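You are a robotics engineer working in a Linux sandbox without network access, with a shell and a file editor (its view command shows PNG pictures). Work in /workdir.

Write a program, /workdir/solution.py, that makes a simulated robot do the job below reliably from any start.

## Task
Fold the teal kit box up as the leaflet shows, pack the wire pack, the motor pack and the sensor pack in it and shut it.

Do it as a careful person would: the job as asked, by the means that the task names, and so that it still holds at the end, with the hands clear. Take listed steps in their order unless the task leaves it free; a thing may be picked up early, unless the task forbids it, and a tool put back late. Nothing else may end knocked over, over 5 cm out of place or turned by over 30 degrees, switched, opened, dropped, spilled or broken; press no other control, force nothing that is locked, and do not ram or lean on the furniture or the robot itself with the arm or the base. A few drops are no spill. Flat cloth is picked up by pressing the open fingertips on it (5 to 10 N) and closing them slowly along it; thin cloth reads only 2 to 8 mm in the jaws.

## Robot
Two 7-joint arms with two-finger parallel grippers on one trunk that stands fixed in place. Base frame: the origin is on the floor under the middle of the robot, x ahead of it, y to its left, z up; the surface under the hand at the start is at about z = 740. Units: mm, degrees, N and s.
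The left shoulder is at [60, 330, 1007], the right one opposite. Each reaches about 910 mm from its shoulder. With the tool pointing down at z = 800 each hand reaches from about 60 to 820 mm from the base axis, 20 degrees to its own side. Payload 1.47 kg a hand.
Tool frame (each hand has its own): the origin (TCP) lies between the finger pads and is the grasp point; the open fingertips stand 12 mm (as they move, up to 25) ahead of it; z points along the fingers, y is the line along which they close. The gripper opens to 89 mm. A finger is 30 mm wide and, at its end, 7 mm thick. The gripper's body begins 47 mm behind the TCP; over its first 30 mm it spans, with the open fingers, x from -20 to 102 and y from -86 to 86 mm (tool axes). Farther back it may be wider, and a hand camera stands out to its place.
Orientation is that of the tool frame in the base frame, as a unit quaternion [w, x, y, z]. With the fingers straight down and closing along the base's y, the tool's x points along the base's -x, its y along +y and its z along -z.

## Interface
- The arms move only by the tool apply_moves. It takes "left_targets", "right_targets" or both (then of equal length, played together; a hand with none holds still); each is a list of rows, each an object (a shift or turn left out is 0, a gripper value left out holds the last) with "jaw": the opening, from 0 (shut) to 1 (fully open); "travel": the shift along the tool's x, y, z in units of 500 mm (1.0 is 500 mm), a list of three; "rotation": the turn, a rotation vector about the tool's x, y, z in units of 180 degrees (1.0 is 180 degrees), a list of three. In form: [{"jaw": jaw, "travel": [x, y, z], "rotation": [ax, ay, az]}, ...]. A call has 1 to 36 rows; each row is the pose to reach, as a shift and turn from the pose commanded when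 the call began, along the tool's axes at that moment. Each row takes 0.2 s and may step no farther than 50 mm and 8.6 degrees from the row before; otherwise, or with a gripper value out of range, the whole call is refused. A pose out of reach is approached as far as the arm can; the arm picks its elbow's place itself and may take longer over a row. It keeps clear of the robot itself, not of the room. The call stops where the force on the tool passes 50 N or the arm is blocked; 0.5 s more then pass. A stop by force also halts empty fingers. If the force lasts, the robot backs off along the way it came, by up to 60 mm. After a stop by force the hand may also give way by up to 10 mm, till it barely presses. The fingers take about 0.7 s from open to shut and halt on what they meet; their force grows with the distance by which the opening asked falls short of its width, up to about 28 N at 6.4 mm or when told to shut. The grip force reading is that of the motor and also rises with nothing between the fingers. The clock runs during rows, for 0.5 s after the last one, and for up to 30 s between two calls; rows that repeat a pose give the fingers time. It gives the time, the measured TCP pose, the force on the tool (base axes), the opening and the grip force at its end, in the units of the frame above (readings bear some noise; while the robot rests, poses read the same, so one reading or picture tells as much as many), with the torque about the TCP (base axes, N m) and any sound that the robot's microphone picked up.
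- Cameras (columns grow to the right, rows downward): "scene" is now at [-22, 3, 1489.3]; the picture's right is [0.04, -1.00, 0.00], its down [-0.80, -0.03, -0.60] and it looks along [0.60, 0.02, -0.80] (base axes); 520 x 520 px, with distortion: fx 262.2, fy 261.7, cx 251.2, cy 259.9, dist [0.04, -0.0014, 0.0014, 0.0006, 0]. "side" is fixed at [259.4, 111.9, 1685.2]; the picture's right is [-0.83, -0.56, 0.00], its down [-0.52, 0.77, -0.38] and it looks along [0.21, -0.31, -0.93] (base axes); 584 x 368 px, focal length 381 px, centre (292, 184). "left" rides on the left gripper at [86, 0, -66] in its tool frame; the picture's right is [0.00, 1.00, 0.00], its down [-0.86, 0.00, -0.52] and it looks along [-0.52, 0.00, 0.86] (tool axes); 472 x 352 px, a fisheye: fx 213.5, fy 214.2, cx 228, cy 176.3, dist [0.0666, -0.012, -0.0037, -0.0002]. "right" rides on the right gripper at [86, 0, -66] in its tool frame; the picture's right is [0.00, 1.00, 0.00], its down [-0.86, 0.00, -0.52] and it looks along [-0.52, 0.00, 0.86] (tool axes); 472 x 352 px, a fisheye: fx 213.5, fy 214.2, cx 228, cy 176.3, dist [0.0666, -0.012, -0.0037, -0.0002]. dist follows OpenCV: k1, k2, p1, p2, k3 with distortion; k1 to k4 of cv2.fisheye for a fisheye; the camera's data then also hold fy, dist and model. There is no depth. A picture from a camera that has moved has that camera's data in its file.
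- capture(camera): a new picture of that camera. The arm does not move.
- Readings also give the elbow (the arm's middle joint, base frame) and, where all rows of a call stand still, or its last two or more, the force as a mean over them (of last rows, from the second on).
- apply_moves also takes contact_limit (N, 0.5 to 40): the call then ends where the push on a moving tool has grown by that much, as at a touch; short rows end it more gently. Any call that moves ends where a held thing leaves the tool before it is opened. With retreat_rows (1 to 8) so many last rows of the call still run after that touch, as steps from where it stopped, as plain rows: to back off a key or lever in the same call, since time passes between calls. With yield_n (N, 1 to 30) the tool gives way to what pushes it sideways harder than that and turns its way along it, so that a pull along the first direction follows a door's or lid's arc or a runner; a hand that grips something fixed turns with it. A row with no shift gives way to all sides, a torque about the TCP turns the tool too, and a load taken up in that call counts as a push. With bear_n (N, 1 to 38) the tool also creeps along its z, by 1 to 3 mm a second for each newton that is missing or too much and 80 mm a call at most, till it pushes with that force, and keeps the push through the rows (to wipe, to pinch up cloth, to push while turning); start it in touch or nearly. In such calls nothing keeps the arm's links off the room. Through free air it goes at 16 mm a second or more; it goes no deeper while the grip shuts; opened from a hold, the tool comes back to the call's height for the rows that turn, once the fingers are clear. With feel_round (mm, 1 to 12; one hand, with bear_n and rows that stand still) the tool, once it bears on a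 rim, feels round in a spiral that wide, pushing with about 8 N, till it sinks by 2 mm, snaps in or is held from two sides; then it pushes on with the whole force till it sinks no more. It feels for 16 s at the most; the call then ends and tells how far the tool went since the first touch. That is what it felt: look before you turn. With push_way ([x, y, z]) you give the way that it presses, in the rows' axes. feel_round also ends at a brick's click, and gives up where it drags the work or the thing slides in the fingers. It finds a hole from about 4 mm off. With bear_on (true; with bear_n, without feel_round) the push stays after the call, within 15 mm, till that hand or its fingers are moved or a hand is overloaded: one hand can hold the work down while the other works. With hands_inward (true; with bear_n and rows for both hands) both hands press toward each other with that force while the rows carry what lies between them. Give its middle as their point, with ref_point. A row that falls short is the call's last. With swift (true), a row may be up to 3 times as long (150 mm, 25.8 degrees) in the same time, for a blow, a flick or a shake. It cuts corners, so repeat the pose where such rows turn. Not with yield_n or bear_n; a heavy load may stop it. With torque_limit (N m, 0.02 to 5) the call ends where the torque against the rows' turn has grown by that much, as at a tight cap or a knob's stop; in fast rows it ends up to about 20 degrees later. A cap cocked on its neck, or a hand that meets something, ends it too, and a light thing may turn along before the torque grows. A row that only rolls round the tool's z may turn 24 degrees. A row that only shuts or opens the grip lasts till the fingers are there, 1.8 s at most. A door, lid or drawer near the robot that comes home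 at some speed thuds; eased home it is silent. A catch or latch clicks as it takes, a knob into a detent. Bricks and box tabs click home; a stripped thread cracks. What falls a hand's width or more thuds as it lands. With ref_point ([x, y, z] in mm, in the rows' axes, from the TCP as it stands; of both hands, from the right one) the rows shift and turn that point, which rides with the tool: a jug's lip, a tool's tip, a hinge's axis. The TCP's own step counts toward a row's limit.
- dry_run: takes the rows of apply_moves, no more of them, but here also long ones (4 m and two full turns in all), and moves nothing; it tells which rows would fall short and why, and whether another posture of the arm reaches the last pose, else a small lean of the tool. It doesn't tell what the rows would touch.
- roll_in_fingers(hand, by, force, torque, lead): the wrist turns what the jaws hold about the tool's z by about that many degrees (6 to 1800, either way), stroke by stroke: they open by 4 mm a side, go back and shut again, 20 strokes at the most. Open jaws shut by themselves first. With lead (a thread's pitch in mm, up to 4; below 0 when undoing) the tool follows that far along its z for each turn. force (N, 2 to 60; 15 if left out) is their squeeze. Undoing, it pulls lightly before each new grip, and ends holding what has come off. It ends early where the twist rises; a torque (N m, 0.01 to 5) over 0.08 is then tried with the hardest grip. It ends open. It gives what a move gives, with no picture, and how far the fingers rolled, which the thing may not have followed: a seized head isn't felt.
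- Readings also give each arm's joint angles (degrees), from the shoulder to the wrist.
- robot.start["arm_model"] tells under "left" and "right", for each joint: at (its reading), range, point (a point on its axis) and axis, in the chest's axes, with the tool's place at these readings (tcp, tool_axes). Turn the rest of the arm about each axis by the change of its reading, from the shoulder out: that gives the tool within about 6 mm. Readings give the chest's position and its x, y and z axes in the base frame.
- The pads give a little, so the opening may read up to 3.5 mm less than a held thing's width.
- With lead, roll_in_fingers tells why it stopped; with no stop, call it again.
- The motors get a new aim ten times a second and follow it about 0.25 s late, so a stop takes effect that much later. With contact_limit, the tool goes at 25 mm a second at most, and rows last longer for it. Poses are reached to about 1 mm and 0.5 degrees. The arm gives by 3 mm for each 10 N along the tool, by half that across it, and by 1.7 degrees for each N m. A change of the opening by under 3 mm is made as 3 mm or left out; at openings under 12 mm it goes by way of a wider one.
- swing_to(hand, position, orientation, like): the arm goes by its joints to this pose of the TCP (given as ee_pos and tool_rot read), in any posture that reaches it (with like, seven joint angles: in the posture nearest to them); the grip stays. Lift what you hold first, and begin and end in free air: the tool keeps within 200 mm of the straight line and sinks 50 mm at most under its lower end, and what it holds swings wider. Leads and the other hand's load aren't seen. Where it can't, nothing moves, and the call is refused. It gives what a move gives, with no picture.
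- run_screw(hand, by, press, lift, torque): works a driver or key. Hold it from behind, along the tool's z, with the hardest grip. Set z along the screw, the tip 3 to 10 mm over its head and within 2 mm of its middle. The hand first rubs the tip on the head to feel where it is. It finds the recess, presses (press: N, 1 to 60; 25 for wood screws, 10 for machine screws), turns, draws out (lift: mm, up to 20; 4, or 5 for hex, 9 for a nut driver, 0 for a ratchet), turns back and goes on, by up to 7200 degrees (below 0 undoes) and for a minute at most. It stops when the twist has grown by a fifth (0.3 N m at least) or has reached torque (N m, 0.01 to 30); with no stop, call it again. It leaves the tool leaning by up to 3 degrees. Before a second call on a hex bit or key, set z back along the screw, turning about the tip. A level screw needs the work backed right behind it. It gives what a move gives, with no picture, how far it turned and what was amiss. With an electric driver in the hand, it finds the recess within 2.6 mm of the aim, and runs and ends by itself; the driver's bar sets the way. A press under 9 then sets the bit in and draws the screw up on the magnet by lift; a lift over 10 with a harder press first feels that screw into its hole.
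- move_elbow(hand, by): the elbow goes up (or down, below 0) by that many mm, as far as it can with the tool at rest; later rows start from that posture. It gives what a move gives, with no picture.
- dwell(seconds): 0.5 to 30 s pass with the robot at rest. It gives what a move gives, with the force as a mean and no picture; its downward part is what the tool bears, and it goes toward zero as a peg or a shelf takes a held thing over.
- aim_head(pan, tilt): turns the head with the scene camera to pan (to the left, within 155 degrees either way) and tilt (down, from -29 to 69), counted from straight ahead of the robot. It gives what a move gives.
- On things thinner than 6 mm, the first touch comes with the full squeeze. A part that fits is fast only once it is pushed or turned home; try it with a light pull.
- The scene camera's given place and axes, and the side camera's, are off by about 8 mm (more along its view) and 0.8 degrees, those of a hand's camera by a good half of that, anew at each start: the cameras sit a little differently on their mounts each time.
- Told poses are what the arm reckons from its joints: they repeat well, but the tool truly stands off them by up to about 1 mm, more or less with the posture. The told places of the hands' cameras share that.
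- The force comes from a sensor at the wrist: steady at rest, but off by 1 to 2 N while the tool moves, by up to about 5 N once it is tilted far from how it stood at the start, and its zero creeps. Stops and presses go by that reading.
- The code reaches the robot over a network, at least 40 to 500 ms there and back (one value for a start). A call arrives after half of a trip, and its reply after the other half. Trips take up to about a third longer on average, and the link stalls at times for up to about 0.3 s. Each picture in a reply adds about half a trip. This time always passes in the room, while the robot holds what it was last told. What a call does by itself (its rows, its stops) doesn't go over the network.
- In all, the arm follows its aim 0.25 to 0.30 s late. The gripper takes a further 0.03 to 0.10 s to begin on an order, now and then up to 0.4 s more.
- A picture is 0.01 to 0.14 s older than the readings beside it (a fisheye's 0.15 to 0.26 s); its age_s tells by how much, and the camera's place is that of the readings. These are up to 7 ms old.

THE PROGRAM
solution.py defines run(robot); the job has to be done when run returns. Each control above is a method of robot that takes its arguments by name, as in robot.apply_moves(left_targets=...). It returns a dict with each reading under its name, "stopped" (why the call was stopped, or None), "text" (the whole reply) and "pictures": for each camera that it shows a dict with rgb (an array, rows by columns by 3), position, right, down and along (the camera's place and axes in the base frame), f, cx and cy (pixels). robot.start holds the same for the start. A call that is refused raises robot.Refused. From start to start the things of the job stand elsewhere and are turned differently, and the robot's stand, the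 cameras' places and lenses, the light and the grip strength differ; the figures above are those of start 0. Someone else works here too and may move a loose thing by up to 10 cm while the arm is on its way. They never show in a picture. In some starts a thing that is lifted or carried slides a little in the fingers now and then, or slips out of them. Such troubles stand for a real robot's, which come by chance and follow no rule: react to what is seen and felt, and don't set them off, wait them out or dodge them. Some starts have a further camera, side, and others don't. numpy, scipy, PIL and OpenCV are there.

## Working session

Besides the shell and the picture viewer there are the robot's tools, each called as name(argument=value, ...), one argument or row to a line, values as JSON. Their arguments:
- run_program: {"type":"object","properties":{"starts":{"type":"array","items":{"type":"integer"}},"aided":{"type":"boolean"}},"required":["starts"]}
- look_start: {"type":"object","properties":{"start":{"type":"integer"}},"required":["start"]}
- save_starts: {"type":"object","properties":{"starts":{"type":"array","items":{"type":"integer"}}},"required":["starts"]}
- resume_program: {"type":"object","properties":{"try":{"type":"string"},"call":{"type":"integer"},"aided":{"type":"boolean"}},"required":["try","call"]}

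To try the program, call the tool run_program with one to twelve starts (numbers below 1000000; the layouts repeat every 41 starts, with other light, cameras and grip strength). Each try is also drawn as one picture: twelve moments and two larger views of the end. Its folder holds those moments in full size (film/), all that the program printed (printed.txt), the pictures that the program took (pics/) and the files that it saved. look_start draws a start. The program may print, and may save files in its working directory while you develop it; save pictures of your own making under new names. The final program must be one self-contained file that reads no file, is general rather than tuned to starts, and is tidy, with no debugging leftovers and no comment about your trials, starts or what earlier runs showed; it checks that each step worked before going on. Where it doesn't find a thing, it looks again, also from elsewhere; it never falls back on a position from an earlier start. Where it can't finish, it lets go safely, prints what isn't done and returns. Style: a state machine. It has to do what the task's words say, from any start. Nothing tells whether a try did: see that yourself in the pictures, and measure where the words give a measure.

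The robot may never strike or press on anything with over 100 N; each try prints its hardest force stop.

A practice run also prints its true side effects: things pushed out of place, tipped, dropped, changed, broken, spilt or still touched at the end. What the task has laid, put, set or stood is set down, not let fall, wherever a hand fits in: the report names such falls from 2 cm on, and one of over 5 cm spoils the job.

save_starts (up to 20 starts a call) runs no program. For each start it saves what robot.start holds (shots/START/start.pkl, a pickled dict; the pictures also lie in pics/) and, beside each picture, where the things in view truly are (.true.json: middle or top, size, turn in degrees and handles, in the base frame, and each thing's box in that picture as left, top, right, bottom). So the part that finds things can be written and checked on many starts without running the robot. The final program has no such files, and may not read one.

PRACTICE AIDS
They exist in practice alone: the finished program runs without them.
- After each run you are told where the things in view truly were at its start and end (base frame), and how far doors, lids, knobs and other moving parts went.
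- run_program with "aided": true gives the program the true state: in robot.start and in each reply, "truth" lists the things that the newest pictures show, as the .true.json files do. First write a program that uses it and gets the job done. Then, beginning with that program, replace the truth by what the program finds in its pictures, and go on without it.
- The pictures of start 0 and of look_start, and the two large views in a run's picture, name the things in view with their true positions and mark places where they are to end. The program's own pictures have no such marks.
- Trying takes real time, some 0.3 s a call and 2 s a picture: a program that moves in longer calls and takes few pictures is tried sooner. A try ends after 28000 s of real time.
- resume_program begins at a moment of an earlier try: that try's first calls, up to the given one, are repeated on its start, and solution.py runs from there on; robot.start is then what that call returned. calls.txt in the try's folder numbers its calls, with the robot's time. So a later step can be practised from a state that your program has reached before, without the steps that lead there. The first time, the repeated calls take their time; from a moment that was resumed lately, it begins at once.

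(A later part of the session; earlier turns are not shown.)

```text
truly, at the end (base frame, mm): teal kit box middle [490.0, -4.0, 741.0], turned -179.0 degrees; wire pack middle [444.0, -5.0, 752.0], turned 92.0 degrees; teal kit box inside top [490.0, -6.0, 743.0], turned -179.0 degrees; motor pack middle [488.0, -3.0, 754.0], turned -89.0 degrees; sensor pack middle [540.0, -3.0, 752.0], turned 92.0 degrees; teal kit box wall top middle [489.0, 64.0, 792.0], turned to 94.9 degrees (shut 90.0, open 0.0); teal kit box front wall middle [489.0, 67.0, 767.0], turned to 89.5 degrees (shut 90.0, open 0.0); teal kit box inner wall middle [489.0, 60.0, 767.0], turned to 84.3 degrees (shut 90.0, open 0.0); teal kit box lid middle [490.0, -12.0, 789.0], turned to 95.1 degrees (shut 90.0, open 0.0); teal kit box lid flap middle [489.0, 56.0, 765.0], turned to 84.6 degrees (shut 90.0, open 0.0); teal kit box right front ear middle [431.0, 63.0, 767.0], turned to 89.6 degrees (shut 90.0, open 0.0); teal kit box left front ear middle [546.0, 65.0, 767.0], turned to 89.6 degrees (shut 90.0, open 0.0); teal kit box right lid wing middle [408.0, -11.0, 770.0], turned to 88.5 degrees (shut 90.0, open 0.0); teal kit box left lid wing middle [572.0, -8.0, 770.0], turned to 90.0 degrees (shut 90.0, open 0.0); teal kit box right side middle [403.0, -6.0, 767.0], turned to 89.8 degrees (shut 90.0, open 0.0); teal kit box left side middle [576.0, -3.0, 767.0], turned to 89.8 degrees (shut 90.0, open 0.0)
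truly, parts that move: teal kit box lid flap turns from 90 (shut) to 0 (open) degrees: 0 at the start, 0 to 108.1 on the way, 84.6 at the end; teal kit box lid turns from 90 (shut) to 0 (open) degrees: 0 at the start, -0.2 to 95.1 on the way, 95.1 at the end; teal kit box right lid wing turns from 90 (shut) to 0 (open) degrees: 0 at the start, 0 to 150.1 on the way, 88.5 at the end; teal kit box left lid wing turns from 90 (shut) to 0 (open) degrees: 0 at the start, 0 to 152.6 on the way, 90 at the end; teal kit box left side turns from 90 (shut) to 0 (open) degrees: -0 at the start, -0 to 153.3 on the way, 89.8 at the end; teal kit box left front ear turns from 90 (shut) to 0 (open) degrees: -0 at the start, -53.4 to 145.5 on the way, 89.6 at the end; teal kit box left back ear turns from 90 (shut) to 0 (open) degrees: 0 at the start, -53.4 to 144.6 on the way, 89.5 at the end; teal kit box front wall turns from 90 (shut) to 0 (open) degrees: -0 at the start, -0.1 to 90.7 on the way, 89.5 at the end
Setback in pack: there is no room to grip the sensor pack
Setback in pack: stopped in row 9 (left hand): the held thing left the tool; the commanded pose is now the measured one
The box is folded, packed and shut.

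start 356: the program ran to its end; ended at 1179 s after 599 calls; force stops 0; side effects: none; picture: runs/068_start356/film.png
truly, at the start (base frame, mm): teal kit box middle [416.0, -70.0, 741.0], turned 161.0 degrees; wire pack middle [620.0, 204.0, 749.0], turned -147.0 degrees; teal kit box inside top [415.0, -72.0, 743.0], turned 161.0 degrees; motor pack middle [394.0, 189.0, 751.0], turned -105.0 degrees; sensor pack middle [523.0, 220.0, 749.0], turned 54.0 degrees; teal kit box back wall middle [383.0, -162.0, 741.0], turned to -0.0 degrees (shut 90.0, open 0.0); teal kit box left side middle [521.0, -107.0, 741.0], turned to -0.0 degrees (shut 90.0, open 0.0); teal kit box left back ear middle [489.0, -199.0, 741.0], turned to 0.0 degrees (shut 90.0, open 0.0); box leaflet middle [688.0, -81.0, 873.0], turned -93.0 degrees; teal kit box front wall middle [448.0, 21.0, 741.0], turned to -0.0 degrees (shut 90.0, open 0.0); teal kit box left front ear middle [553.0, -15.0, 741.0], turned to -0.0 degrees (shut 90.0, open 0.0); teal kit box lid middle [353.0, -249.0, 741.0], turned to -0.0 degrees (shut 90.0, open 0.0); teal kit box left lid wing middle [448.0, -285.0, 741.0], turned to 0.0 degrees (shut 90.0, open 0.0); teal kit box right side middle [310.0, -33.0, 741.0], turned to -0.0 degrees (shut 90.0, open 0.0); teal kit box right back ear middle [278.0, -125.0, 741.0], turned to 0.0 degrees (shut 90.0, open 0.0); teal kit box wall top middle [457.0, 49.0, 741.0], turned to -0.0 degrees (shut 90.0, open 0.0)
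truly, at the end (base frame, mm): teal kit box middle [433.0, -5.0, 741.0], turned 179.0 degrees; wire pack middle [386.0, -7.0, 752.0], turned 89.0 degrees; teal kit box inside top [433.0, -7.0, 743.0], turned 179.0 degrees; motor pack middle [431.0, -6.0, 754.0], turned -91.0 degrees; sensor pack middle [482.0, -7.0, 752.0], turned 88.0 degrees; teal kit box wall top middle [434.0, 63.0, 793.0], turned to 89.1 degrees (shut 90.0, open 0.0); teal kit box front wall middle [434.0, 66.0, 767.0], turned to 89.4 degrees (shut 90.0, open 0.0); teal kit box inner wall middle [434.0, 59.0, 767.0], turned to 90.1 degrees (shut 90.0, open 0.0); teal kit box lid flap middle [434.0, 55.0, 767.0], turned to 85.4 degrees (shut 90.0, open 0.0); teal kit box lid middle [433.0, -12.0, 790.0], turned to 94.3 degrees (shut 90.0, open 0.0); teal kit box right front ear middle [376.0, 64.0, 767.0], turned to 89.6 degrees (shut 90.0, open 0.0); teal kit box left front ear middle [491.0, 62.0, 767.0], turned to 89.6 degrees (shut 90.0, open 0.0); teal kit box right lid wing middle [350.0, -9.0, 771.0], turned to 88.9 degrees (shut 90.0, open 0.0); teal kit box left lid wing middle [514.0, -11.0, 771.0], turned to 91.1 degrees (shut 90.0, open 0.0); teal kit box right side middle [346.0, -4.0, 767.0], turned to 89.6 degrees (shut 90.0, open 0.0); teal kit box left side middle [519.0, -7.0, 767.0], turned to 89.6 degrees (shut 90.0, open 0.0)
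truly, parts that move: teal kit box back wall turns from 90 (shut) to 0 (open) degrees: -0 at the start, -0.4 to 90.5 on the way, 87.6 at the end; teal kit box left side turns from 90 (shut) to 0 (open) degrees: -0 at the start, -0 to 147.4 on the way, 89.6 at the end; teal kit box left back ear turns from 90 (shut) to 0 (open) degrees: 0 at the start, -30.4 to 143.5 on the way, 89.4 at the end; teal kit box front wall turns from 90 (shut) to 0 (open) degrees: -0 at the start, -0.2 to 90.7 on the way, 89.4 at the end; teal kit box left front ear turns from 90 (shut) to 0 (open) degrees: -0 at the start, -30.4 to 143.4 on the way, 89.6 at the end; teal kit box lid turns from 90 (shut) to 0 (open) degrees: -0 at the start, -0.1 to 94.3 on the way, 94.3 at the end; teal kit box left lid wing turns from 90 (shut) to 0 (open) degrees: 0 at the start, 0 to 154.6 on the way, 91.1 at the end; teal kit box right side turns from 90 (shut) to 0 (open) degrees: -0 at the start, -0 to 148.7 on the way, 89.6 at the end
Setback in fold_sides: the finger missed the edge
Setback in pack: there is no room to grip the wire pack
Setback in pack: a finger landed on the wire pack
The box is folded, packed and shut.

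start 360: the program ran to its end; ended at 1204 s after 555 calls; force stops 0; side effects: none; picture: runs/068_start360/film.png
truly, at the start (base frame, mm): teal kit box middle [363.0, -243.0, 741.0], turned 169.0 degrees; wire pack middle [379.0, 101.0, 749.0], turned -172.0 degrees; teal kit box inside top [363.0, -245.0, 743.0], turned 169.0 degrees; motor pack middle [453.0, 16.0, 751.0], turned 74.0 degrees; sensor pack middle [554.0, -18.0, 749.0], turned -28.0 degrees; teal kit box left back ear middle [455.0, -360.0, 741.0], turned to 0.0 degrees (shut 90.0, open 0.0); box leaflet middle [680.0, -388.0, 873.0], turned -95.0 degrees; teal kit box left side middle [473.0, -265.0, 741.0], turned to -0.0 degrees (shut 90.0, open 0.0); teal kit box left lid wing middle [426.0, -452.0, 741.0], turned to 0.0 degrees (shut 90.0, open 0.0); teal kit box back wall middle [345.0, -339.0, 741.0], turned to -0.0 degrees (shut 90.0, open 0.0); teal kit box left front ear middle [492.0, -169.0, 741.0], turned to -0.0 degrees (shut 90.0, open 0.0); teal kit box lid middle [327.0, -429.0, 741.0], turned to -0.0 degrees (shut 90.0, open 0.0); teal kit box front wall middle [382.0, -148.0, 741.0], turned to -0.0 degrees (shut 90.0, open 0.0); teal kit box wall top middle [387.0, -120.0, 741.0], turned to -0.0 degrees (shut 90.0, open 0.0); teal kit box inner wall middle [393.0, -92.0, 741.0], turned to -0.0 degrees (shut 90.0, open 0.0); teal kit box right back ear middle [235.0, -317.0, 741.0], turned to 0.0 degrees (shut 90.0, open 0.0)
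truly, at the end (base frame, mm): teal kit box middle [425.0, -8.0, 741.0], turned -180.0 degrees; wire pack middle [379.0, -8.0, 752.0], turned 91.0 degrees; teal kit box inside top [425.0, -10.0, 743.0], turned -180.0 degrees; motor pack middle [425.0, -8.0, 754.0], turned 91.0 degrees; sensor pack middle [478.0, -8.0, 752.0], turned -91.0 degrees; teal kit box wall top middle [425.0, 60.0, 793.0], turned to 86.3 degrees (shut 90.0, open 0.0); teal kit box front wall middle [425.0, 63.0, 767.0], turned to 89.4 degrees (shut 90.0, open 0.0); teal kit box inner wall middle [425.0, 56.0, 768.0], turned to 92.9 degrees (shut 90.0, open 0.0); teal kit box lid flap middle [425.0, 52.0, 766.0], turned to 85.1 degrees (shut 90.0, open 0.0); teal kit box lid middle [425.0, -15.0, 790.0], turned to 94.6 degrees (shut 90.0, open 0.0); teal kit box left front ear middle [483.0, 60.0, 767.0], turned to 89.6 degrees (shut 90.0, open 0.0); teal kit box right front ear middle [368.0, 60.0, 767.0], turned to 89.6 degrees (shut 90.0, open 0.0); teal kit box left lid wing middle [508.0, -13.0, 770.0], turned to 89.5 degrees (shut 90.0, open 0.0); teal kit box right lid wing middle [343.0, -13.0, 770.0], turned to 89.5 degrees (shut 90.0, open 0.0); teal kit box left side middle [512.0, -8.0, 767.0], turned to 89.7 degrees (shut 90.0, open 0.0); teal kit box right side middle [339.0, -9.0, 767.0], turned to 89.7 degrees (shut 90.0, open 0.0)
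truly, parts that move: teal kit box left back ear turns from 90 (shut) to 0 (open) degrees: 0 at the start, -34.1 to 146.1 on the way, 89.6 at the end; teal kit box left side turns from 90 (shut) to 0 (open) degrees: -0 at the start, -0 to 148.2 on the way, 89.7 at the end; teal kit box left lid wing turns from 90 (shut) to 0 (open) degrees: 0 at the start, 0 to 151.5 on the way, 89.5 at the end; teal kit box back wall turns from 90 (shut) to 0 (open) degrees: -0 at the start, -4.5 to 90.5 on the way, 87.7 at the end; teal kit box left front ear turns from 90 (shut) to 0 (open) degrees: -0 at the start, -34.1 to 145.2 on the way, 89.6 at the end; teal kit box lid turns from 90 (shut) to 0 (open) degrees: -0 at the start, -0.5 to 94.6 on the way, 94.6 at the end; teal kit box front wall turns from 90 (shut) to 0 (open) degrees: -0 at the start, -0.1 to 90.5 on the way, 89.4 at the end; teal kit box wall top turns from 90 (shut) to 0 (open) degrees: -0 at the start, -0 to 142 on the way, 86.3 at the end
Setback in fold_sides: the grip on the sensor pack failed
The box is folded, packed and shut.

start 364: the program ran to its end; ended at 1337 s after 563 calls; force stops 0; side effects: none; picture: runs/068_start364/film.png
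truly, at the start (base frame, mm): teal kit box middle [394.0, -201.0, 741.0], turned 165.0 degrees; wire pack middle [313.0, 67.0, 749.0], turned 87.0 degrees; teal kit box inside top [393.0, -203.0, 743.0], turned 165.0 degrees; motor pack middle [444.0, 60.0, 751.0], turned -28.0 degrees; sensor pack middle [547.0, 79.0, 749.0], turned -131.0 degrees; teal kit box left back ear middle [476.0, -324.0, 741.0], turned to 0.0 degrees (shut 90.0, open 0.0); teal kit box back wall middle [368.0, -295.0, 741.0], turned to -0.0 degrees (shut 90.0, open 0.0); teal kit box left lid wing middle [440.0, -414.0, 741.0], turned to 0.0 degrees (shut 90.0, open 0.0); teal kit box left side middle [502.0, -231.0, 741.0], turned to -0.0 degrees (shut 90.0, open 0.0); teal kit box lid middle [343.0, -384.0, 741.0], turned to -0.0 degrees (shut 90.0, open 0.0); box leaflet middle [679.0, -388.0, 873.0], turned -92.0 degrees; teal kit box inner wall middle [435.0, -52.0, 741.0], turned to -0.0 degrees (shut 90.0, open 0.0); teal kit box right back ear middle [260.0, -265.0, 741.0], turned to 0.0 degrees (shut 90.0, open 0.0); teal kit box lid flap middle [320.0, -468.0, 741.0], turned to 0.0 degrees (shut 90.0, open 0.0); teal kit box right lid wing middle [245.0, -360.0, 741.0], turned to 0.0 degrees (shut 90.0, open 0.0); teal kit box left front ear middle [528.0, -137.0, 741.0], turned to -0.0 degrees (shut 90.0, open 0.0)
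truly, at the end (base frame, mm): teal kit box middle [426.0, 18.0, 741.0], turned -180.0 degrees; wire pack middle [377.0, 16.0, 752.0], turned 90.0 degrees; teal kit box inside top [426.0, 16.0, 743.0], turned -180.0 degrees; motor pack middle [424.0, 18.0, 754.0], turned 90.0 degrees; sensor pack middle [476.0, 19.0, 752.0], turned -90.0 degrees; teal kit box wall top middle [425.0, 86.0, 792.0], turned to 90.7 degrees (shut 90.0, open 0.0); teal kit box front wall middle [425.0, 90.0, 767.0], turned to 89.4 degrees (shut 90.0, open 0.0); teal kit box inner wall middle [425.0, 83.0, 767.0], turned to 88.5 degrees (shut 90.0, open 0.0); teal kit box lid flap middle [425.0, 78.0, 766.0], turned to 85.2 degrees (shut 90.0, open 0.0); teal kit box lid middle [426.0, 11.0, 790.0], turned to 94.5 degrees (shut 90.0, open 0.0); teal kit box left front ear middle [483.0, 87.0, 767.0], turned to 89.6 degrees (shut 90.0, open 0.0); teal kit box right front ear middle [368.0, 86.0, 767.0], turned to 89.6 degrees (shut 90.0, open 0.0); teal kit box left lid wing middle [508.0, 14.0, 771.0], turned to 89.1 degrees (shut 90.0, open 0.0); teal kit box right lid wing middle [343.0, 13.0, 771.0], turned to 89.2 degrees (shut 90.0, open 0.0); teal kit box left side middle [512.0, 18.0, 767.0], turned to 89.6 degrees (shut 90.0, open 0.0); teal kit box right side middle [339.0, 17.0, 767.0], turned to 89.6 degrees (shut 90.0, open 0.0)
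truly, parts that move: teal kit box left back ear turns from 90 (shut) to 0 (open) degrees: 0 at the start, -40.9 to 144.8 on the way, 89.5 at the end; teal kit box back wall turns from 90 (shut) to 0 (open) degrees: -0 at the start, -4.8 to 90.5 on the way, 87.7 at the end; teal kit box left lid wing turns from 90 (shut) to 0 (open) degrees: 0 at the start, 0 to 151.3 on the way, 89.1 at the end; teal kit box left side turns from 90 (shut) to 0 (open) degrees: -0 at the start, -0 to 149.9 on the way, 89.6 at the end; teal kit box lid turns from 90 (shut) to 0 (open) degrees: -0 at the start, -0.1 to 94.5 on the way, 94.5 at the end; teal kit box inner wall turns from 90 (shut) to 0 (open) degrees: -0 at the start, -0 to 110 on the way, 88.5 at the end; teal kit box right back ear turns from 90 (shut) to 0 (open) degrees: 0 at the start, -27.9 to 144.8 on the way, 89.5 at the end; teal kit box lid flap turns from 90 (shut) to 0 (open) degrees: 0 at the start, 0 to 109.6 on the way, 85.2 at the end
Setback in fold_sides: the grip on the wire pack failed
The box is folded, packed and shut.

start 331: the program ran to its end; ended at 1057 s after 534 calls; force stops 0; side effects: none; picture: runs/068_start331/film.png
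truly, at the start (base frame, mm): teal kit box middle [396.0, -147.0, 741.0], turned 175.0 degrees; wire pack middle [585.0, 49.0, 749.0], turned 62.0 degrees; teal kit box inside top [396.0, -149.0, 743.0], turned 175.0 degrees; motor pack middle [433.0, 109.0, 751.0], turned -7.0 degrees; sensor pack middle [288.0, 76.0, 749.0], turned -8.0 degrees; teal kit box back wall middle [388.0, -244.0, 741.0], turned to -0.0 degrees (shut 90.0, open 0.0); teal kit box left side middle [508.0, -158.0, 741.0], turned to -0.0 degrees (shut 90.0, open 0.0); teal kit box left back ear middle [499.0, -254.0, 741.0], turned to 0.0 degrees (shut 90.0, open 0.0); box leaflet middle [639.0, -262.0, 873.0], turned -90.0 degrees; teal kit box front wall middle [405.0, -50.0, 741.0], turned to -0.0 degrees (shut 90.0, open 0.0); teal kit box left front ear middle [517.0, -60.0, 741.0], turned to -0.0 degrees (shut 90.0, open 0.0); teal kit box right side middle [285.0, -137.0, 741.0], turned to -0.0 degrees (shut 90.0, open 0.0); teal kit box wall top middle [408.0, -22.0, 741.0], turned to -0.0 degrees (shut 90.0, open 0.0); teal kit box right back ear middle [276.0, -234.0, 741.0], turned to 0.0 degrees (shut 90.0, open 0.0); teal kit box lid middle [379.0, -336.0, 741.0], turned to -0.0 degrees (shut 90.0, open 0.0); teal kit box left lid wing middle [480.0, -348.0, 741.0], turned to 0.0 degrees (shut 90.0, open 0.0)
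truly, at the end (base frame, mm): teal kit box middle [406.0, -70.0, 741.0], turned -180.0 degrees; wire pack middle [359.0, -72.0, 752.0], turned 91.0 degrees; teal kit box inside top [406.0, -71.0, 743.0], turned -180.0 degrees; motor pack middle [405.0, -69.0, 754.0], turned 90.0 degrees; sensor pack middle [456.0, -68.0, 752.0], turned -90.0 degrees; teal kit box wall top middle [406.0, -1.0, 792.0], turned to 94.9 degrees (shut 90.0, open 0.0); teal kit box front wall middle [406.0, 2.0, 767.0], turned to 89.5 degrees (shut 90.0, open 0.0); teal kit box inner wall middle [406.0, -5.0, 767.0], turned to 84.3 degrees (shut 90.0, open 0.0); teal kit box lid middle [406.0, -77.0, 789.0], turned to 95.0 degrees (shut 90.0, open 0.0); teal kit box lid flap middle [406.0, -9.0, 765.0], turned to 84.7 degrees (shut 90.0, open 0.0); teal kit box left front ear middle [464.0, -1.0, 767.0], turned to 89.6 degrees (shut 90.0, open 0.0); teal kit box right front ear middle [349.0, -1.0, 767.0], turned to 89.6 degrees (shut 90.0, open 0.0); teal kit box left lid wing middle [488.0, -74.0, 770.0], turned to 90.3 degrees (shut 90.0, open 0.0); teal kit box right lid wing middle [324.0, -75.0, 770.0], turned to 88.3 degrees (shut 90.0, open 0.0); teal kit box left side middle [493.0, -69.0, 767.0], turned to 89.8 degrees (shut 90.0, open 0.0); teal kit box right side middle [320.0, -70.0, 767.0], turned to 89.8 degrees (shut 90.0, open 0.0)
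truly, parts that move: teal kit box back wall turns from 90 (shut) to 0 (open) degrees: -0 at the start, -0.3 to 90.5 on the way, 87.7 at the end; teal kit box left side turns from 90 (shut) to 0 (open) degrees: -0 at the start, -0 to 151 on the way, 89.8 at the end; teal kit box left back ear turns from 90 (shut) to 0 (open) degrees: 0 at the start, -45.5 to 144.2 on the way, 89.5 at the end; teal kit box front wall turns from 90 (shut) to 0 (open) degrees: -0 at the start, -0.1 to 90.6 on the way, 89.5 at the end; teal kit box left front ear turns from 90 (shut) to 0 (open) degrees: -0 at the start, -45.5 to 145.3 on the way, 89.6 at the end; teal kit box right side turns from 90 (shut) to 0 (open) degrees: -0 at the start, -0 to 146.8 on the way, 89.8 at the end; teal kit box wall top turns from 90 (shut) to 0 (open) degrees: -0 at the start, -0 to 144.2 on the way, 94.9 at the end; teal kit box right back ear turns from 90 (shut) to 0 (open) degrees: 0 at the start, -27.9 to 145.6 on the way, 89.5 at the end
The box is folded, packed and shut.

start 338: the program ran to its end; ended at 1070 s after 521 calls; force stops 0; side effects: none; picture: runs/068_start338/film.png
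truly, at the start (base frame, mm): teal kit box middle [416.0, -12.0, 741.0], turned -174.0 degrees; wire pack middle [406.0, 269.0, 749.0], turned 139.0 degrees; teal kit box inside top [416.0, -13.0, 743.0], turned -174.0 degrees; motor pack middle [560.0, 278.0, 751.0], turned 2.0 degrees; sensor pack middle [572.0, 167.0, 749.0], turned -170.0 degrees; teal kit box back wall middle [427.0, -108.0, 741.0], turned to -0.0 degrees (shut 90.0, open 0.0); teal kit box left back ear middle [538.0, -95.0, 741.0], turned to 0.0 degrees (shut 90.0, open 0.0); teal kit box left side middle [527.0, 1.0, 741.0], turned to -0.0 degrees (shut 90.0, open 0.0); teal kit box lid middle [437.0, -200.0, 741.0], turned to -0.0 degrees (shut 90.0, open 0.0); teal kit box left lid wing middle [538.0, -191.0, 741.0], turned to 0.0 degrees (shut 90.0, open 0.0); teal kit box right back ear middle [315.0, -120.0, 741.0], turned to 0.0 degrees (shut 90.0, open 0.0); teal kit box front wall middle [405.0, 85.0, 741.0], turned to -0.0 degrees (shut 90.0, open 0.0); teal kit box right side middle [304.0, -24.0, 741.0], turned to -0.0 degrees (shut 90.0, open 0.0); teal kit box left front ear middle [516.0, 98.0, 741.0], turned to -0.0 degrees (shut 90.0, open 0.0); teal kit box inner wall middle [399.0, 142.0, 741.0], turned to -0.0 degrees (shut 90.0, open 0.0); teal kit box wall top middle [402.0, 114.0, 741.0], turned to -0.0 degrees (shut 90.0, open 0.0)
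truly, at the end (base frame, mm): teal kit box middle [450.0, -11.0, 741.0], turned 179.0 degrees; wire pack middle [402.0, -12.0, 752.0], turned 90.0 degrees; teal kit box inside top [450.0, -13.0, 743.0], turned 179.0 degrees; motor pack middle [448.0, -12.0, 754.0], turned 89.0 degrees; sensor pack middle [499.0, -11.0, 752.0], turned 89.0 degrees; teal kit box wall top middle [451.0, 57.0, 792.0], turned to 91.8 degrees (shut 90.0, open 0.0); teal kit box front wall middle [451.0, 60.0, 767.0], turned to 89.4 degrees (shut 90.0, open 0.0); teal kit box inner wall middle [451.0, 53.0, 767.0], turned to 87.4 degrees (shut 90.0, open 0.0); teal kit box lid flap middle [451.0, 49.0, 766.0], turned to 84.9 degrees (shut 90.0, open 0.0); teal kit box lid middle [450.0, -18.0, 790.0], turned to 94.8 degrees (shut 90.0, open 0.0); teal kit box right front ear middle [394.0, 58.0, 767.0], turned to 89.6 degrees (shut 90.0, open 0.0); teal kit box left front ear middle [509.0, 56.0, 767.0], turned to 89.6 degrees (shut 90.0, open 0.0); teal kit box right lid wing middle [368.0, -15.0, 770.0], turned to 89.5 degrees (shut 90.0, open 0.0); teal kit box left lid wing middle [532.0, -18.0, 770.0], turned to 88.8 degrees (shut 90.0, open 0.0); teal kit box right side middle [364.0, -10.0, 767.0], turned to 89.7 degrees (shut 90.0, open 0.0); teal kit box left side middle [537.0, -13.0, 767.0], turned to 89.7 degrees (shut 90.0, open 0.0)
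truly, parts that move: teal kit box back wall turns from 90 (shut) to 0 (open) degrees: -0 at the start, -0.3 to 90.5 on the way, 87.7 at the end; teal kit box left back ear turns from 90 (shut) to 0 (open) degrees: 0 at the start, -52.2 to 144.5 on the way, 89.5 at the end; teal kit box left side turns from 90 (shut) to 0 (open) degrees: -0 at the start, -0 to 152.9 on the way, 89.7 at the end; teal kit box lid turns from 90 (shut) to 0 (open) degrees: -0 at the start, -0.3 to 94.8 on the way, 94.8 at the end; teal kit box left lid wing turns from 90 (shut) to 0 (open) degrees: 0 at the start, 0 to 150.7 on the way, 88.8 at the end; teal kit box right back ear turns from 90 (shut) to 0 (open) degrees: 0 at the start, -30.1 to 145.2 on the way, 89.5 at the end; teal kit box front wall turns from 90 (shut) to 0 (open) degrees: -0 at the start, -0.2 to 90.5 on the way, 89.4 at the end; teal kit box right side turns from 90 (shut) to 0 (open) degrees: -0 at the start, -0 to 147.3 on the way, 89.7 at the end
The box is folded, packed and shut.

start 366: the program ran to its end; ended at 1009 s after 518 calls; force stops 0; side effects: none; picture: runs/068_start366/film.png
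truly, at the start (base frame, mm): teal kit box middle [434.0, -128.0, 741.0], turned -172.0 degrees; wire pack middle [519.0, 122.0, 749.0], turned -48.0 degrees; teal kit box inside top [434.0, -130.0, 743.0], turned -172.0 degrees; motor pack middle [655.0, 159.0, 751.0], turned -44.0 degrees; sensor pack middle [358.0, 148.0, 749.0], turned 92.0 degrees; box leaflet middle [743.0, -224.0, 873.0], turned -90.0 degrees; teal kit box left back ear middle [558.0, -209.0, 741.0], turned to 0.0 degrees (shut 90.0, open 0.0); teal kit box left lid wing middle [560.0, -305.0, 741.0], turned to 0.0 degrees (shut 90.0, open 0.0); teal kit box back wall middle [447.0, -225.0, 741.0], turned to -0.0 degrees (shut 90.0, open 0.0); teal kit box left side middle [545.0, -113.0, 741.0], turned to -0.0 degrees (shut 90.0, open 0.0); teal kit box lid middle [460.0, -316.0, 741.0], turned to -0.0 degrees (shut 90.0, open 0.0); teal kit box lid flap middle [472.0, -402.0, 741.0], turned to 0.0 degrees (shut 90.0, open 0.0); teal kit box left front ear middle [532.0, -16.0, 741.0], turned to -0.0 degrees (shut 90.0, open 0.0); teal kit box right lid wing middle [360.0, -332.0, 741.0], turned to 0.0 degrees (shut 90.0, open 0.0); teal kit box right back ear middle [336.0, -239.0, 741.0], turned to 0.0 degrees (shut 90.0, open 0.0); teal kit box front wall middle [421.0, -32.0, 741.0], turned to -0.0 degrees (shut 90.0, open 0.0)
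truly, at the end (base frame, mm): teal kit box middle [460.0, 1.0, 741.0], turned 179.0 degrees; wire pack middle [413.0, 2.0, 752.0], turned -91.0 degrees; teal kit box inside top [460.0, 0.0, 743.0], turned 179.0 degrees; motor pack middle [458.0, 1.0, 754.0], turned -90.0 degrees; sensor pack middle [509.0, 1.0, 752.0], turned 89.0 degrees; teal kit box wall top middle [461.0, 70.0, 792.0], turned to 93.8 degrees (shut 90.0, open 0.0); teal kit box front wall middle [461.0, 73.0, 767.0], turned to 89.5 degrees (shut 90.0, open 0.0); teal kit box inner wall middle [461.0, 66.0, 767.0], turned to 85.4 degrees (shut 90.0, open 0.0); teal kit box lid middle [460.0, -6.0, 789.0], turned to 95.0 degrees (shut 90.0, open 0.0); teal kit box lid flap middle [461.0, 62.0, 765.0], turned to 84.7 degrees (shut 90.0, open 0.0); teal kit box right front ear middle [404.0, 71.0, 767.0], turned to 89.6 degrees (shut 90.0, open 0.0); teal kit box left front ear middle [519.0, 69.0, 767.0], turned to 89.6 degrees (shut 90.0, open 0.0); teal kit box right lid wing middle [378.0, -2.0, 770.0], turned to 89.5 degrees (shut 90.0, open 0.0); teal kit box left lid wing middle [542.0, -5.0, 770.0], turned to 90.2 degrees (shut 90.0, open 0.0); teal kit box right side middle [374.0, 3.0, 767.0], turned to 89.7 degrees (shut 90.0, open 0.0); teal kit box left side middle [547.0, 0.0, 767.0], turned to 89.7 degrees (shut 90.0, open 0.0)
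truly, parts that move: teal kit box left back ear turns from 90 (shut) to 0 (open) degrees: 0 at the start, -60.2 to 144 on the way, 89.5 at the end; teal kit box left lid wing turns from 90 (shut) to 0 (open) degrees: 0 at the start, 0 to 152.7 on the way, 90.2 at the end; teal kit box back wall turns from 90 (shut) to 0 (open) degrees: -0 at the start, -1.1 to 90.5 on the way, 87.7 at the end; teal kit box left side turns from 90 (shut) to 0 (open) degrees: -0 at the start, -0 to 155.2 on the way, 89.7 at the end; teal kit box lid turns from 90 (shut) to 0 (open) degrees: -0 at the start, -0.2 to 95 on the way, 95 at the end; teal kit box lid flap turns from 90 (shut) to 0 (open) degrees: 0 at the start, 0 to 111.1 on the way, 84.7 at the end; teal kit box left front ear turns from 90 (shut) to 0 (open) degrees: -0 at the start, -60.2 to 145.2 on the way, 89.6 at the end; teal kit box right lid wing turns from 90 (shut) to 0 (open) degrees: 0 at the start, 0 to 151.8 on the way, 89.5 at the end
The box is folded, packed and shut.
```

```bash
cd /workdir && python3 - <<'EOF'
from PIL import Image, ImageDraw
import glob
starts=[329,330,333,344,347,355,356,360,364,331,338,366]
W=Image.new('RGB',(4*354,3*264))
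for i,s in enumerate(starts):
    f=sorted(glob.glob(f'runs/068_start{s}/pics/*_left.png'))[-1]
    im=Image.open(f).convert('RGB').resize((354,264)); ImageDraw.Draw(im).text((4,4),str(s),fill=(255,255,0))
    W.paste(im,((i%4)*354,(i//4)*264))
W.save('/tmp/ends.png')
EOF
ls runs/068_start356; grep -n "stopped\|touch" runs/068_start356/calls.txt | head -5; head -3 runs/068_start356/calls.txt
```

```text
calls.txt
film
film.png
pics
printed.txt
solution.py
1 1.2 s apply_moves
2 2.8 s apply_moves
3 6.8 s swing_to
```

View /tmp/ends.png

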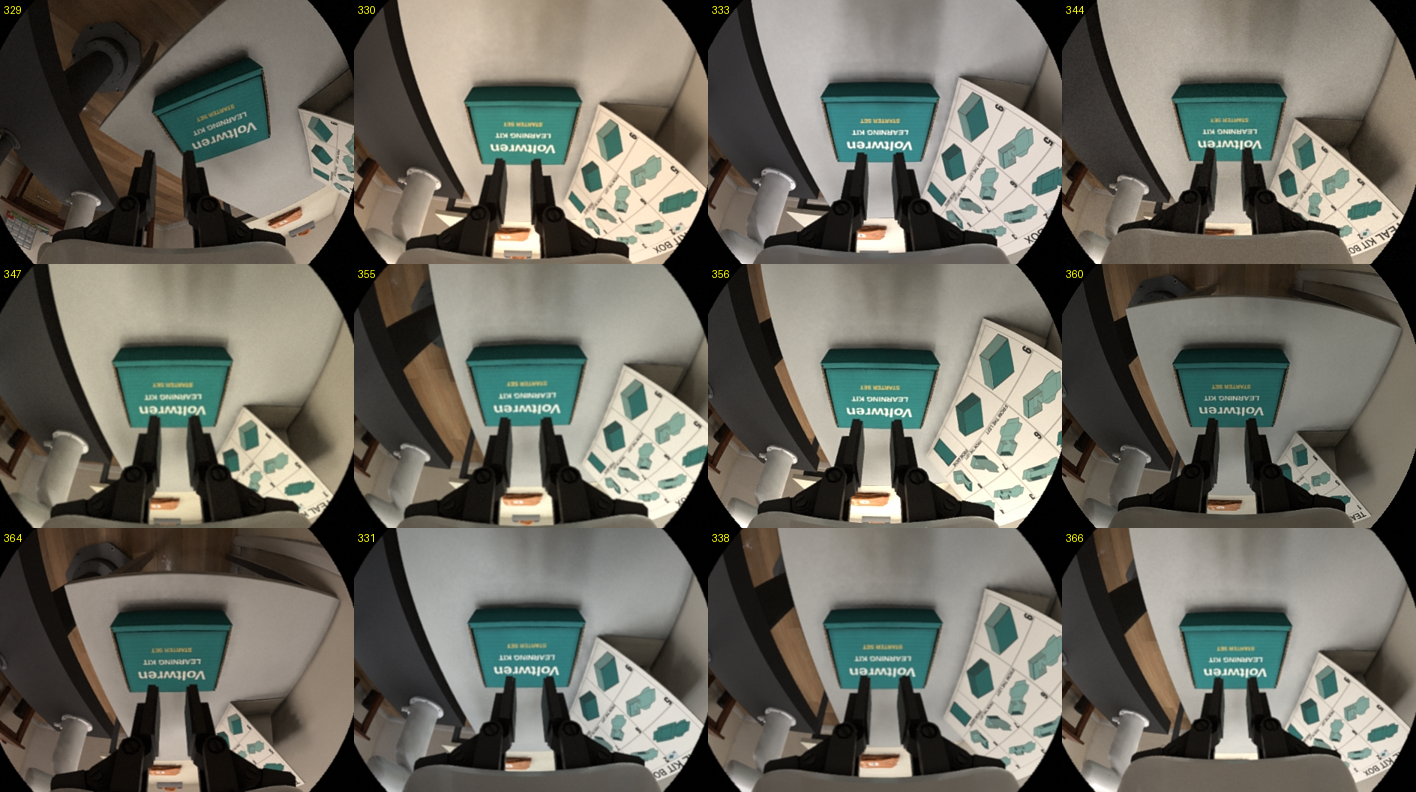

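run_program(
  starts=[332,339,341,348,349,351,359,362,328,335,342,353],
  aided=false,
)

```text
start 332: the program ran to its end; ended at 1000 s after 490 calls; force stops 0; side effects: none; picture: runs/069_start332/film.png
truly, at the start (base frame, mm): teal kit box middle [429.0, -30.0, 741.0], turned -174.0 degrees; wire pack middle [366.0, 233.0, 749.0], turned 128.0 degrees; teal kit box inside top [429.0, -31.0, 743.0], turned -174.0 degrees; motor pack middle [526.0, 251.0, 751.0], turned -37.0 degrees; sensor pack middle [625.0, 259.0, 749.0], turned 125.0 degrees; teal kit box back wall middle [439.0, -126.0, 741.0], turned to -0.0 degrees (shut 90.0, open 0.0); teal kit box left back ear middle [551.0, -114.0, 741.0], turned to 0.0 degrees (shut 90.0, open 0.0); box leaflet middle [687.0, -130.0, 873.0], turned -91.0 degrees; teal kit box left side middle [540.0, -17.0, 741.0], turned to -0.0 degrees (shut 90.0, open 0.0); teal kit box lid middle [449.0, -218.0, 741.0], turned to -0.0 degrees (shut 90.0, open 0.0); teal kit box right back ear middle [328.0, -138.0, 741.0], turned to 0.0 degrees (shut 90.0, open 0.0); teal kit box right side middle [317.0, -42.0, 741.0], turned to -0.0 degrees (shut 90.0, open 0.0); teal kit box front wall middle [418.0, 67.0, 741.0], turned to -0.0 degrees (shut 90.0, open 0.0); teal kit box left lid wing middle [550.0, -210.0, 741.0], turned to 0.0 degrees (shut 90.0, open 0.0); teal kit box left front ear middle [530.0, 79.0, 741.0], turned to -0.0 degrees (shut 90.0, open 0.0); teal kit box wall top middle [415.0, 96.0, 741.0], turned to -0.0 degrees (shut 90.0, open 0.0)
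truly, at the end (base frame, mm): teal kit box middle [432.0, -2.0, 742.0], turned 180.0 degrees; wire pack middle [385.0, -1.0, 752.0], turned 89.0 degrees; teal kit box inside top [432.0, -3.0, 743.0], turned 180.0 degrees; motor pack middle [433.0, -3.0, 754.0], turned -91.0 degrees; sensor pack middle [482.0, -2.0, 752.0], turned 90.0 degrees; teal kit box wall top middle [432.0, 67.0, 792.0], turned to 95.0 degrees (shut 90.0, open 0.0); teal kit box front wall middle [432.0, 70.0, 767.0], turned to 89.5 degrees (shut 90.0, open 0.0); teal kit box inner wall middle [432.0, 63.0, 767.0], turned to 84.2 degrees (shut 90.0, open 0.0); teal kit box lid flap middle [432.0, 59.0, 766.0], turned to 85.0 degrees (shut 90.0, open 0.0); teal kit box lid middle [432.0, -9.0, 790.0], turned to 94.7 degrees (shut 90.0, open 0.0); teal kit box left front ear middle [489.0, 66.0, 767.0], turned to 89.6 degrees (shut 90.0, open 0.0); teal kit box right front ear middle [375.0, 67.0, 767.0], turned to 89.6 degrees (shut 90.0, open 0.0); teal kit box left lid wing middle [514.0, -7.0, 770.0], turned to 88.7 degrees (shut 90.0, open 0.0); teal kit box right lid wing middle [350.0, -6.0, 770.0], turned to 89.8 degrees (shut 90.0, open 0.0); teal kit box left side middle [518.0, -2.0, 767.0], turned to 89.8 degrees (shut 90.0, open 0.0); teal kit box right side middle [345.0, -1.0, 767.0], turned to 89.8 degrees (shut 90.0, open 0.0)
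truly, parts that move: teal kit box back wall turns from 90 (shut) to 0 (open) degrees: -0 at the start, -0.2 to 90.5 on the way, 87.7 at the end; teal kit box left back ear turns from 90 (shut) to 0 (open) degrees: 0 at the start, -40.8 to 145.3 on the way, 89.5 at the end; teal kit box left side turns from 90 (shut) to 0 (open) degrees: -0 at the start, -0 to 149.9 on the way, 89.8 at the end; teal kit box lid turns from 90 (shut) to 0 (open) degrees: -0 at the start, -0.2 to 94.7 on the way, 94.7 at the end; teal kit box right back ear turns from 90 (shut) to 0 (open) degrees: 0 at the start, -29.8 to 145.4 on the way, 89.5 at the end; teal kit box right side turns from 90 (shut) to 0 (open) degrees: -0 at the start, -0 to 147.2 on the way, 89.8 at the end; teal kit box front wall turns from 90 (shut) to 0 (open) degrees: -0 at the start, -0.1 to 90.7 on the way, 89.5 at the end; teal kit box left lid wing turns from 90 (shut) to 0 (open) degrees: 0 at the start, 0 to 150.2 on the way, 88.7 at the end
The box is folded, packed and shut.

start 339: the program ran to its end; ended at 1183 s after 575 calls; force stops 0; side effects: none; picture: runs/069_start339/film.png
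truly, at the start (base frame, mm): teal kit box middle [380.0, -181.0, 741.0], turned -179.0 degrees; wire pack middle [353.0, 98.0, 749.0], turned -83.0 degrees; teal kit box inside top [380.0, -182.0, 743.0], turned -179.0 degrees; motor pack middle [432.0, 79.0, 751.0], turned 48.0 degrees; sensor pack middle [587.0, 146.0, 749.0], turned -26.0 degrees; box leaflet middle [631.0, -239.0, 873.0], turned -93.0 degrees; teal kit box left side middle [492.0, -178.0, 741.0], turned to -0.0 degrees (shut 90.0, open 0.0); teal kit box back wall middle [383.0, -278.0, 741.0], turned to -0.0 degrees (shut 90.0, open 0.0); teal kit box left back ear middle [495.0, -275.0, 741.0], turned to 0.0 degrees (shut 90.0, open 0.0); teal kit box front wall middle [378.0, -83.0, 741.0], turned to -0.0 degrees (shut 90.0, open 0.0); teal kit box inner wall middle [376.0, -26.0, 741.0], turned to -0.0 degrees (shut 90.0, open 0.0); ceiling light key middle [739.0, 50.0, 1100.0], slid to -0.0 (shut 0.0, open 2.0); teal kit box left front ear middle [490.0, -80.0, 741.0], turned to -0.0 degrees (shut 90.0, open 0.0); teal kit box wall top middle [377.0, -54.0, 741.0], turned to -0.0 degrees (shut 90.0, open 0.0); teal kit box right side middle [268.0, -183.0, 741.0], turned to -0.0 degrees (shut 90.0, open 0.0); teal kit box right back ear middle [271.0, -280.0, 741.0], turned to 0.0 degrees (shut 90.0, open 0.0)
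truly, at the end (base frame, mm): teal kit box middle [417.0, -40.0, 741.0], turned -179.0 degrees; wire pack middle [370.0, -40.0, 752.0], turned -89.0 degrees; teal kit box inside top [417.0, -42.0, 743.0], turned -179.0 degrees; motor pack middle [418.0, -39.0, 754.0], turned 91.0 degrees; sensor pack middle [467.0, -37.0, 752.0], turned -89.0 degrees; teal kit box wall top middle [416.0, 29.0, 793.0], turned to 85.1 degrees (shut 90.0, open 0.0); teal kit box inner wall middle [417.0, 25.0, 768.0], turned to 94.0 degrees (shut 90.0, open 0.0); teal kit box front wall middle [416.0, 32.0, 767.0], turned to 89.5 degrees (shut 90.0, open 0.0); teal kit box lid flap middle [417.0, 20.0, 767.0], turned to 85.7 degrees (shut 90.0, open 0.0); teal kit box lid middle [417.0, -47.0, 790.0], turned to 94.1 degrees (shut 90.0, open 0.0); teal kit box right front ear middle [359.0, 28.0, 767.0], turned to 89.6 degrees (shut 90.0, open 0.0); teal kit box left front ear middle [474.0, 29.0, 767.0], turned to 89.6 degrees (shut 90.0, open 0.0); teal kit box right lid wing middle [335.0, -45.0, 771.0], turned to 88.3 degrees (shut 90.0, open 0.0); teal kit box left lid wing middle [499.0, -44.0, 771.0], turned to 89.0 degrees (shut 90.0, open 0.0); teal kit box right side middle [330.0, -41.0, 767.0], turned to 89.6 degrees (shut 90.0, open 0.0); teal kit box left side middle [504.0, -39.0, 767.0], turned to 89.6 degrees (shut 90.0, open 0.0)
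truly, parts that move: teal kit box left side turns from 90 (shut) to 0 (open) degrees: -0 at the start, -0 to 148.1 on the way, 89.6 at the end; teal kit box back wall turns from 90 (shut) to 0 (open) degrees: -0 at the start, -4 to 90.5 on the way, 87.6 at the end; teal kit box left back ear turns from 90 (shut) to 0 (open) degrees: 0 at the start, -33.6 to 145.4 on the way, 89.5 at the end; teal kit box front wall turns from 90 (shut) to 0 (open) degrees: -0 at the start, -0.1 to 90.5 on the way, 89.5 at the end; teal kit box inner wall turns from 90 (shut) to 0 (open) degrees: -0 at the start, -0.1 to 109.6 on the way, 94 at the end; ceiling light key slides from 0 (shut) to 2 (open) mm: -0 at the start, -0 to -0 on the way, -0 at the end; teal kit box left front ear turns from 90 (shut) to 0 (open) degrees: -0 at the start, -33.7 to 151.4 on the way, 89.6 at the end; teal kit box wall top turns from 90 (shut) to 0 (open) degrees: -0 at the start, -0 to 139.4 on the way, 85.1 at the end
Setback in fold_wings: the finger has no room
The box is folded, packed and shut.

start 341: the program ran to its end; ended at 1212 s after 562 calls; force stops 0; side effects: none; picture: runs/069_start341/film.png
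truly, at the start (base frame, mm): teal kit box middle [350.0, -269.0, 741.0], turned 174.0 degrees; wire pack middle [269.0, -21.0, 749.0], turned 84.0 degrees; teal kit box inside top [349.0, -271.0, 743.0], turned 174.0 degrees; motor pack middle [563.0, 5.0, 751.0], turned -145.0 degrees; sensor pack middle [379.0, 66.0, 749.0], turned 74.0 degrees; box leaflet middle [639.0, -297.0, 873.0], turned -93.0 degrees; teal kit box left back ear middle [450.0, -378.0, 741.0], turned to 0.0 degrees (shut 90.0, open 0.0); teal kit box left lid wing middle [429.0, -472.0, 741.0], turned to 0.0 degrees (shut 90.0, open 0.0); teal kit box left side middle [461.0, -282.0, 741.0], turned to -0.0 degrees (shut 90.0, open 0.0); teal kit box back wall middle [339.0, -366.0, 741.0], turned to -0.0 degrees (shut 90.0, open 0.0); teal kit box lid middle [328.0, -458.0, 741.0], turned to -0.0 degrees (shut 90.0, open 0.0); teal kit box lid flap middle [319.0, -544.0, 741.0], turned to 0.0 degrees (shut 90.0, open 0.0); teal kit box left front ear middle [472.0, -185.0, 741.0], turned to -0.0 degrees (shut 90.0, open 0.0); teal kit box inner wall middle [367.0, -116.0, 741.0], turned to -0.0 degrees (shut 90.0, open 0.0); ceiling light key middle [739.0, -50.0, 1100.0], slid to -0.0 (shut 0.0, open 2.0); teal kit box wall top middle [364.0, -144.0, 741.0], turned to -0.0 degrees (shut 90.0, open 0.0)
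truly, at the end (base frame, mm): teal kit box middle [403.0, -85.0, 741.0], turned 180.0 degrees; wire pack middle [357.0, -87.0, 752.0], turned 90.0 degrees; teal kit box inside top [403.0, -86.0, 743.0], turned 180.0 degrees; motor pack middle [404.0, -85.0, 754.0], turned 89.0 degrees; sensor pack middle [455.0, -84.0, 752.0], turned 90.0 degrees; teal kit box wall top middle [403.0, -16.0, 792.0], turned to 91.8 degrees (shut 90.0, open 0.0); teal kit box front wall middle [403.0, -13.0, 767.0], turned to 89.4 degrees (shut 90.0, open 0.0); teal kit box inner wall middle [403.0, -20.0, 767.0], turned to 87.4 degrees (shut 90.0, open 0.0); teal kit box lid flap middle [403.0, -25.0, 767.0], turned to 85.6 degrees (shut 90.0, open 0.0); teal kit box lid middle [403.0, -92.0, 790.0], turned to 94.2 degrees (shut 90.0, open 0.0); teal kit box left front ear middle [461.0, -17.0, 767.0], turned to 89.6 degrees (shut 90.0, open 0.0); teal kit box right front ear middle [346.0, -16.0, 767.0], turned to 89.6 degrees (shut 90.0, open 0.0); teal kit box left lid wing middle [485.0, -90.0, 771.0], turned to 89.7 degrees (shut 90.0, open 0.0); teal kit box right lid wing middle [320.0, -89.0, 771.0], turned to 88.4 degrees (shut 90.0, open 0.0); teal kit box left side middle [489.0, -85.0, 767.0], turned to 89.6 degrees (shut 90.0, open 0.0); teal kit box right side middle [316.0, -84.0, 767.0], turned to 89.6 degrees (shut 90.0, open 0.0)
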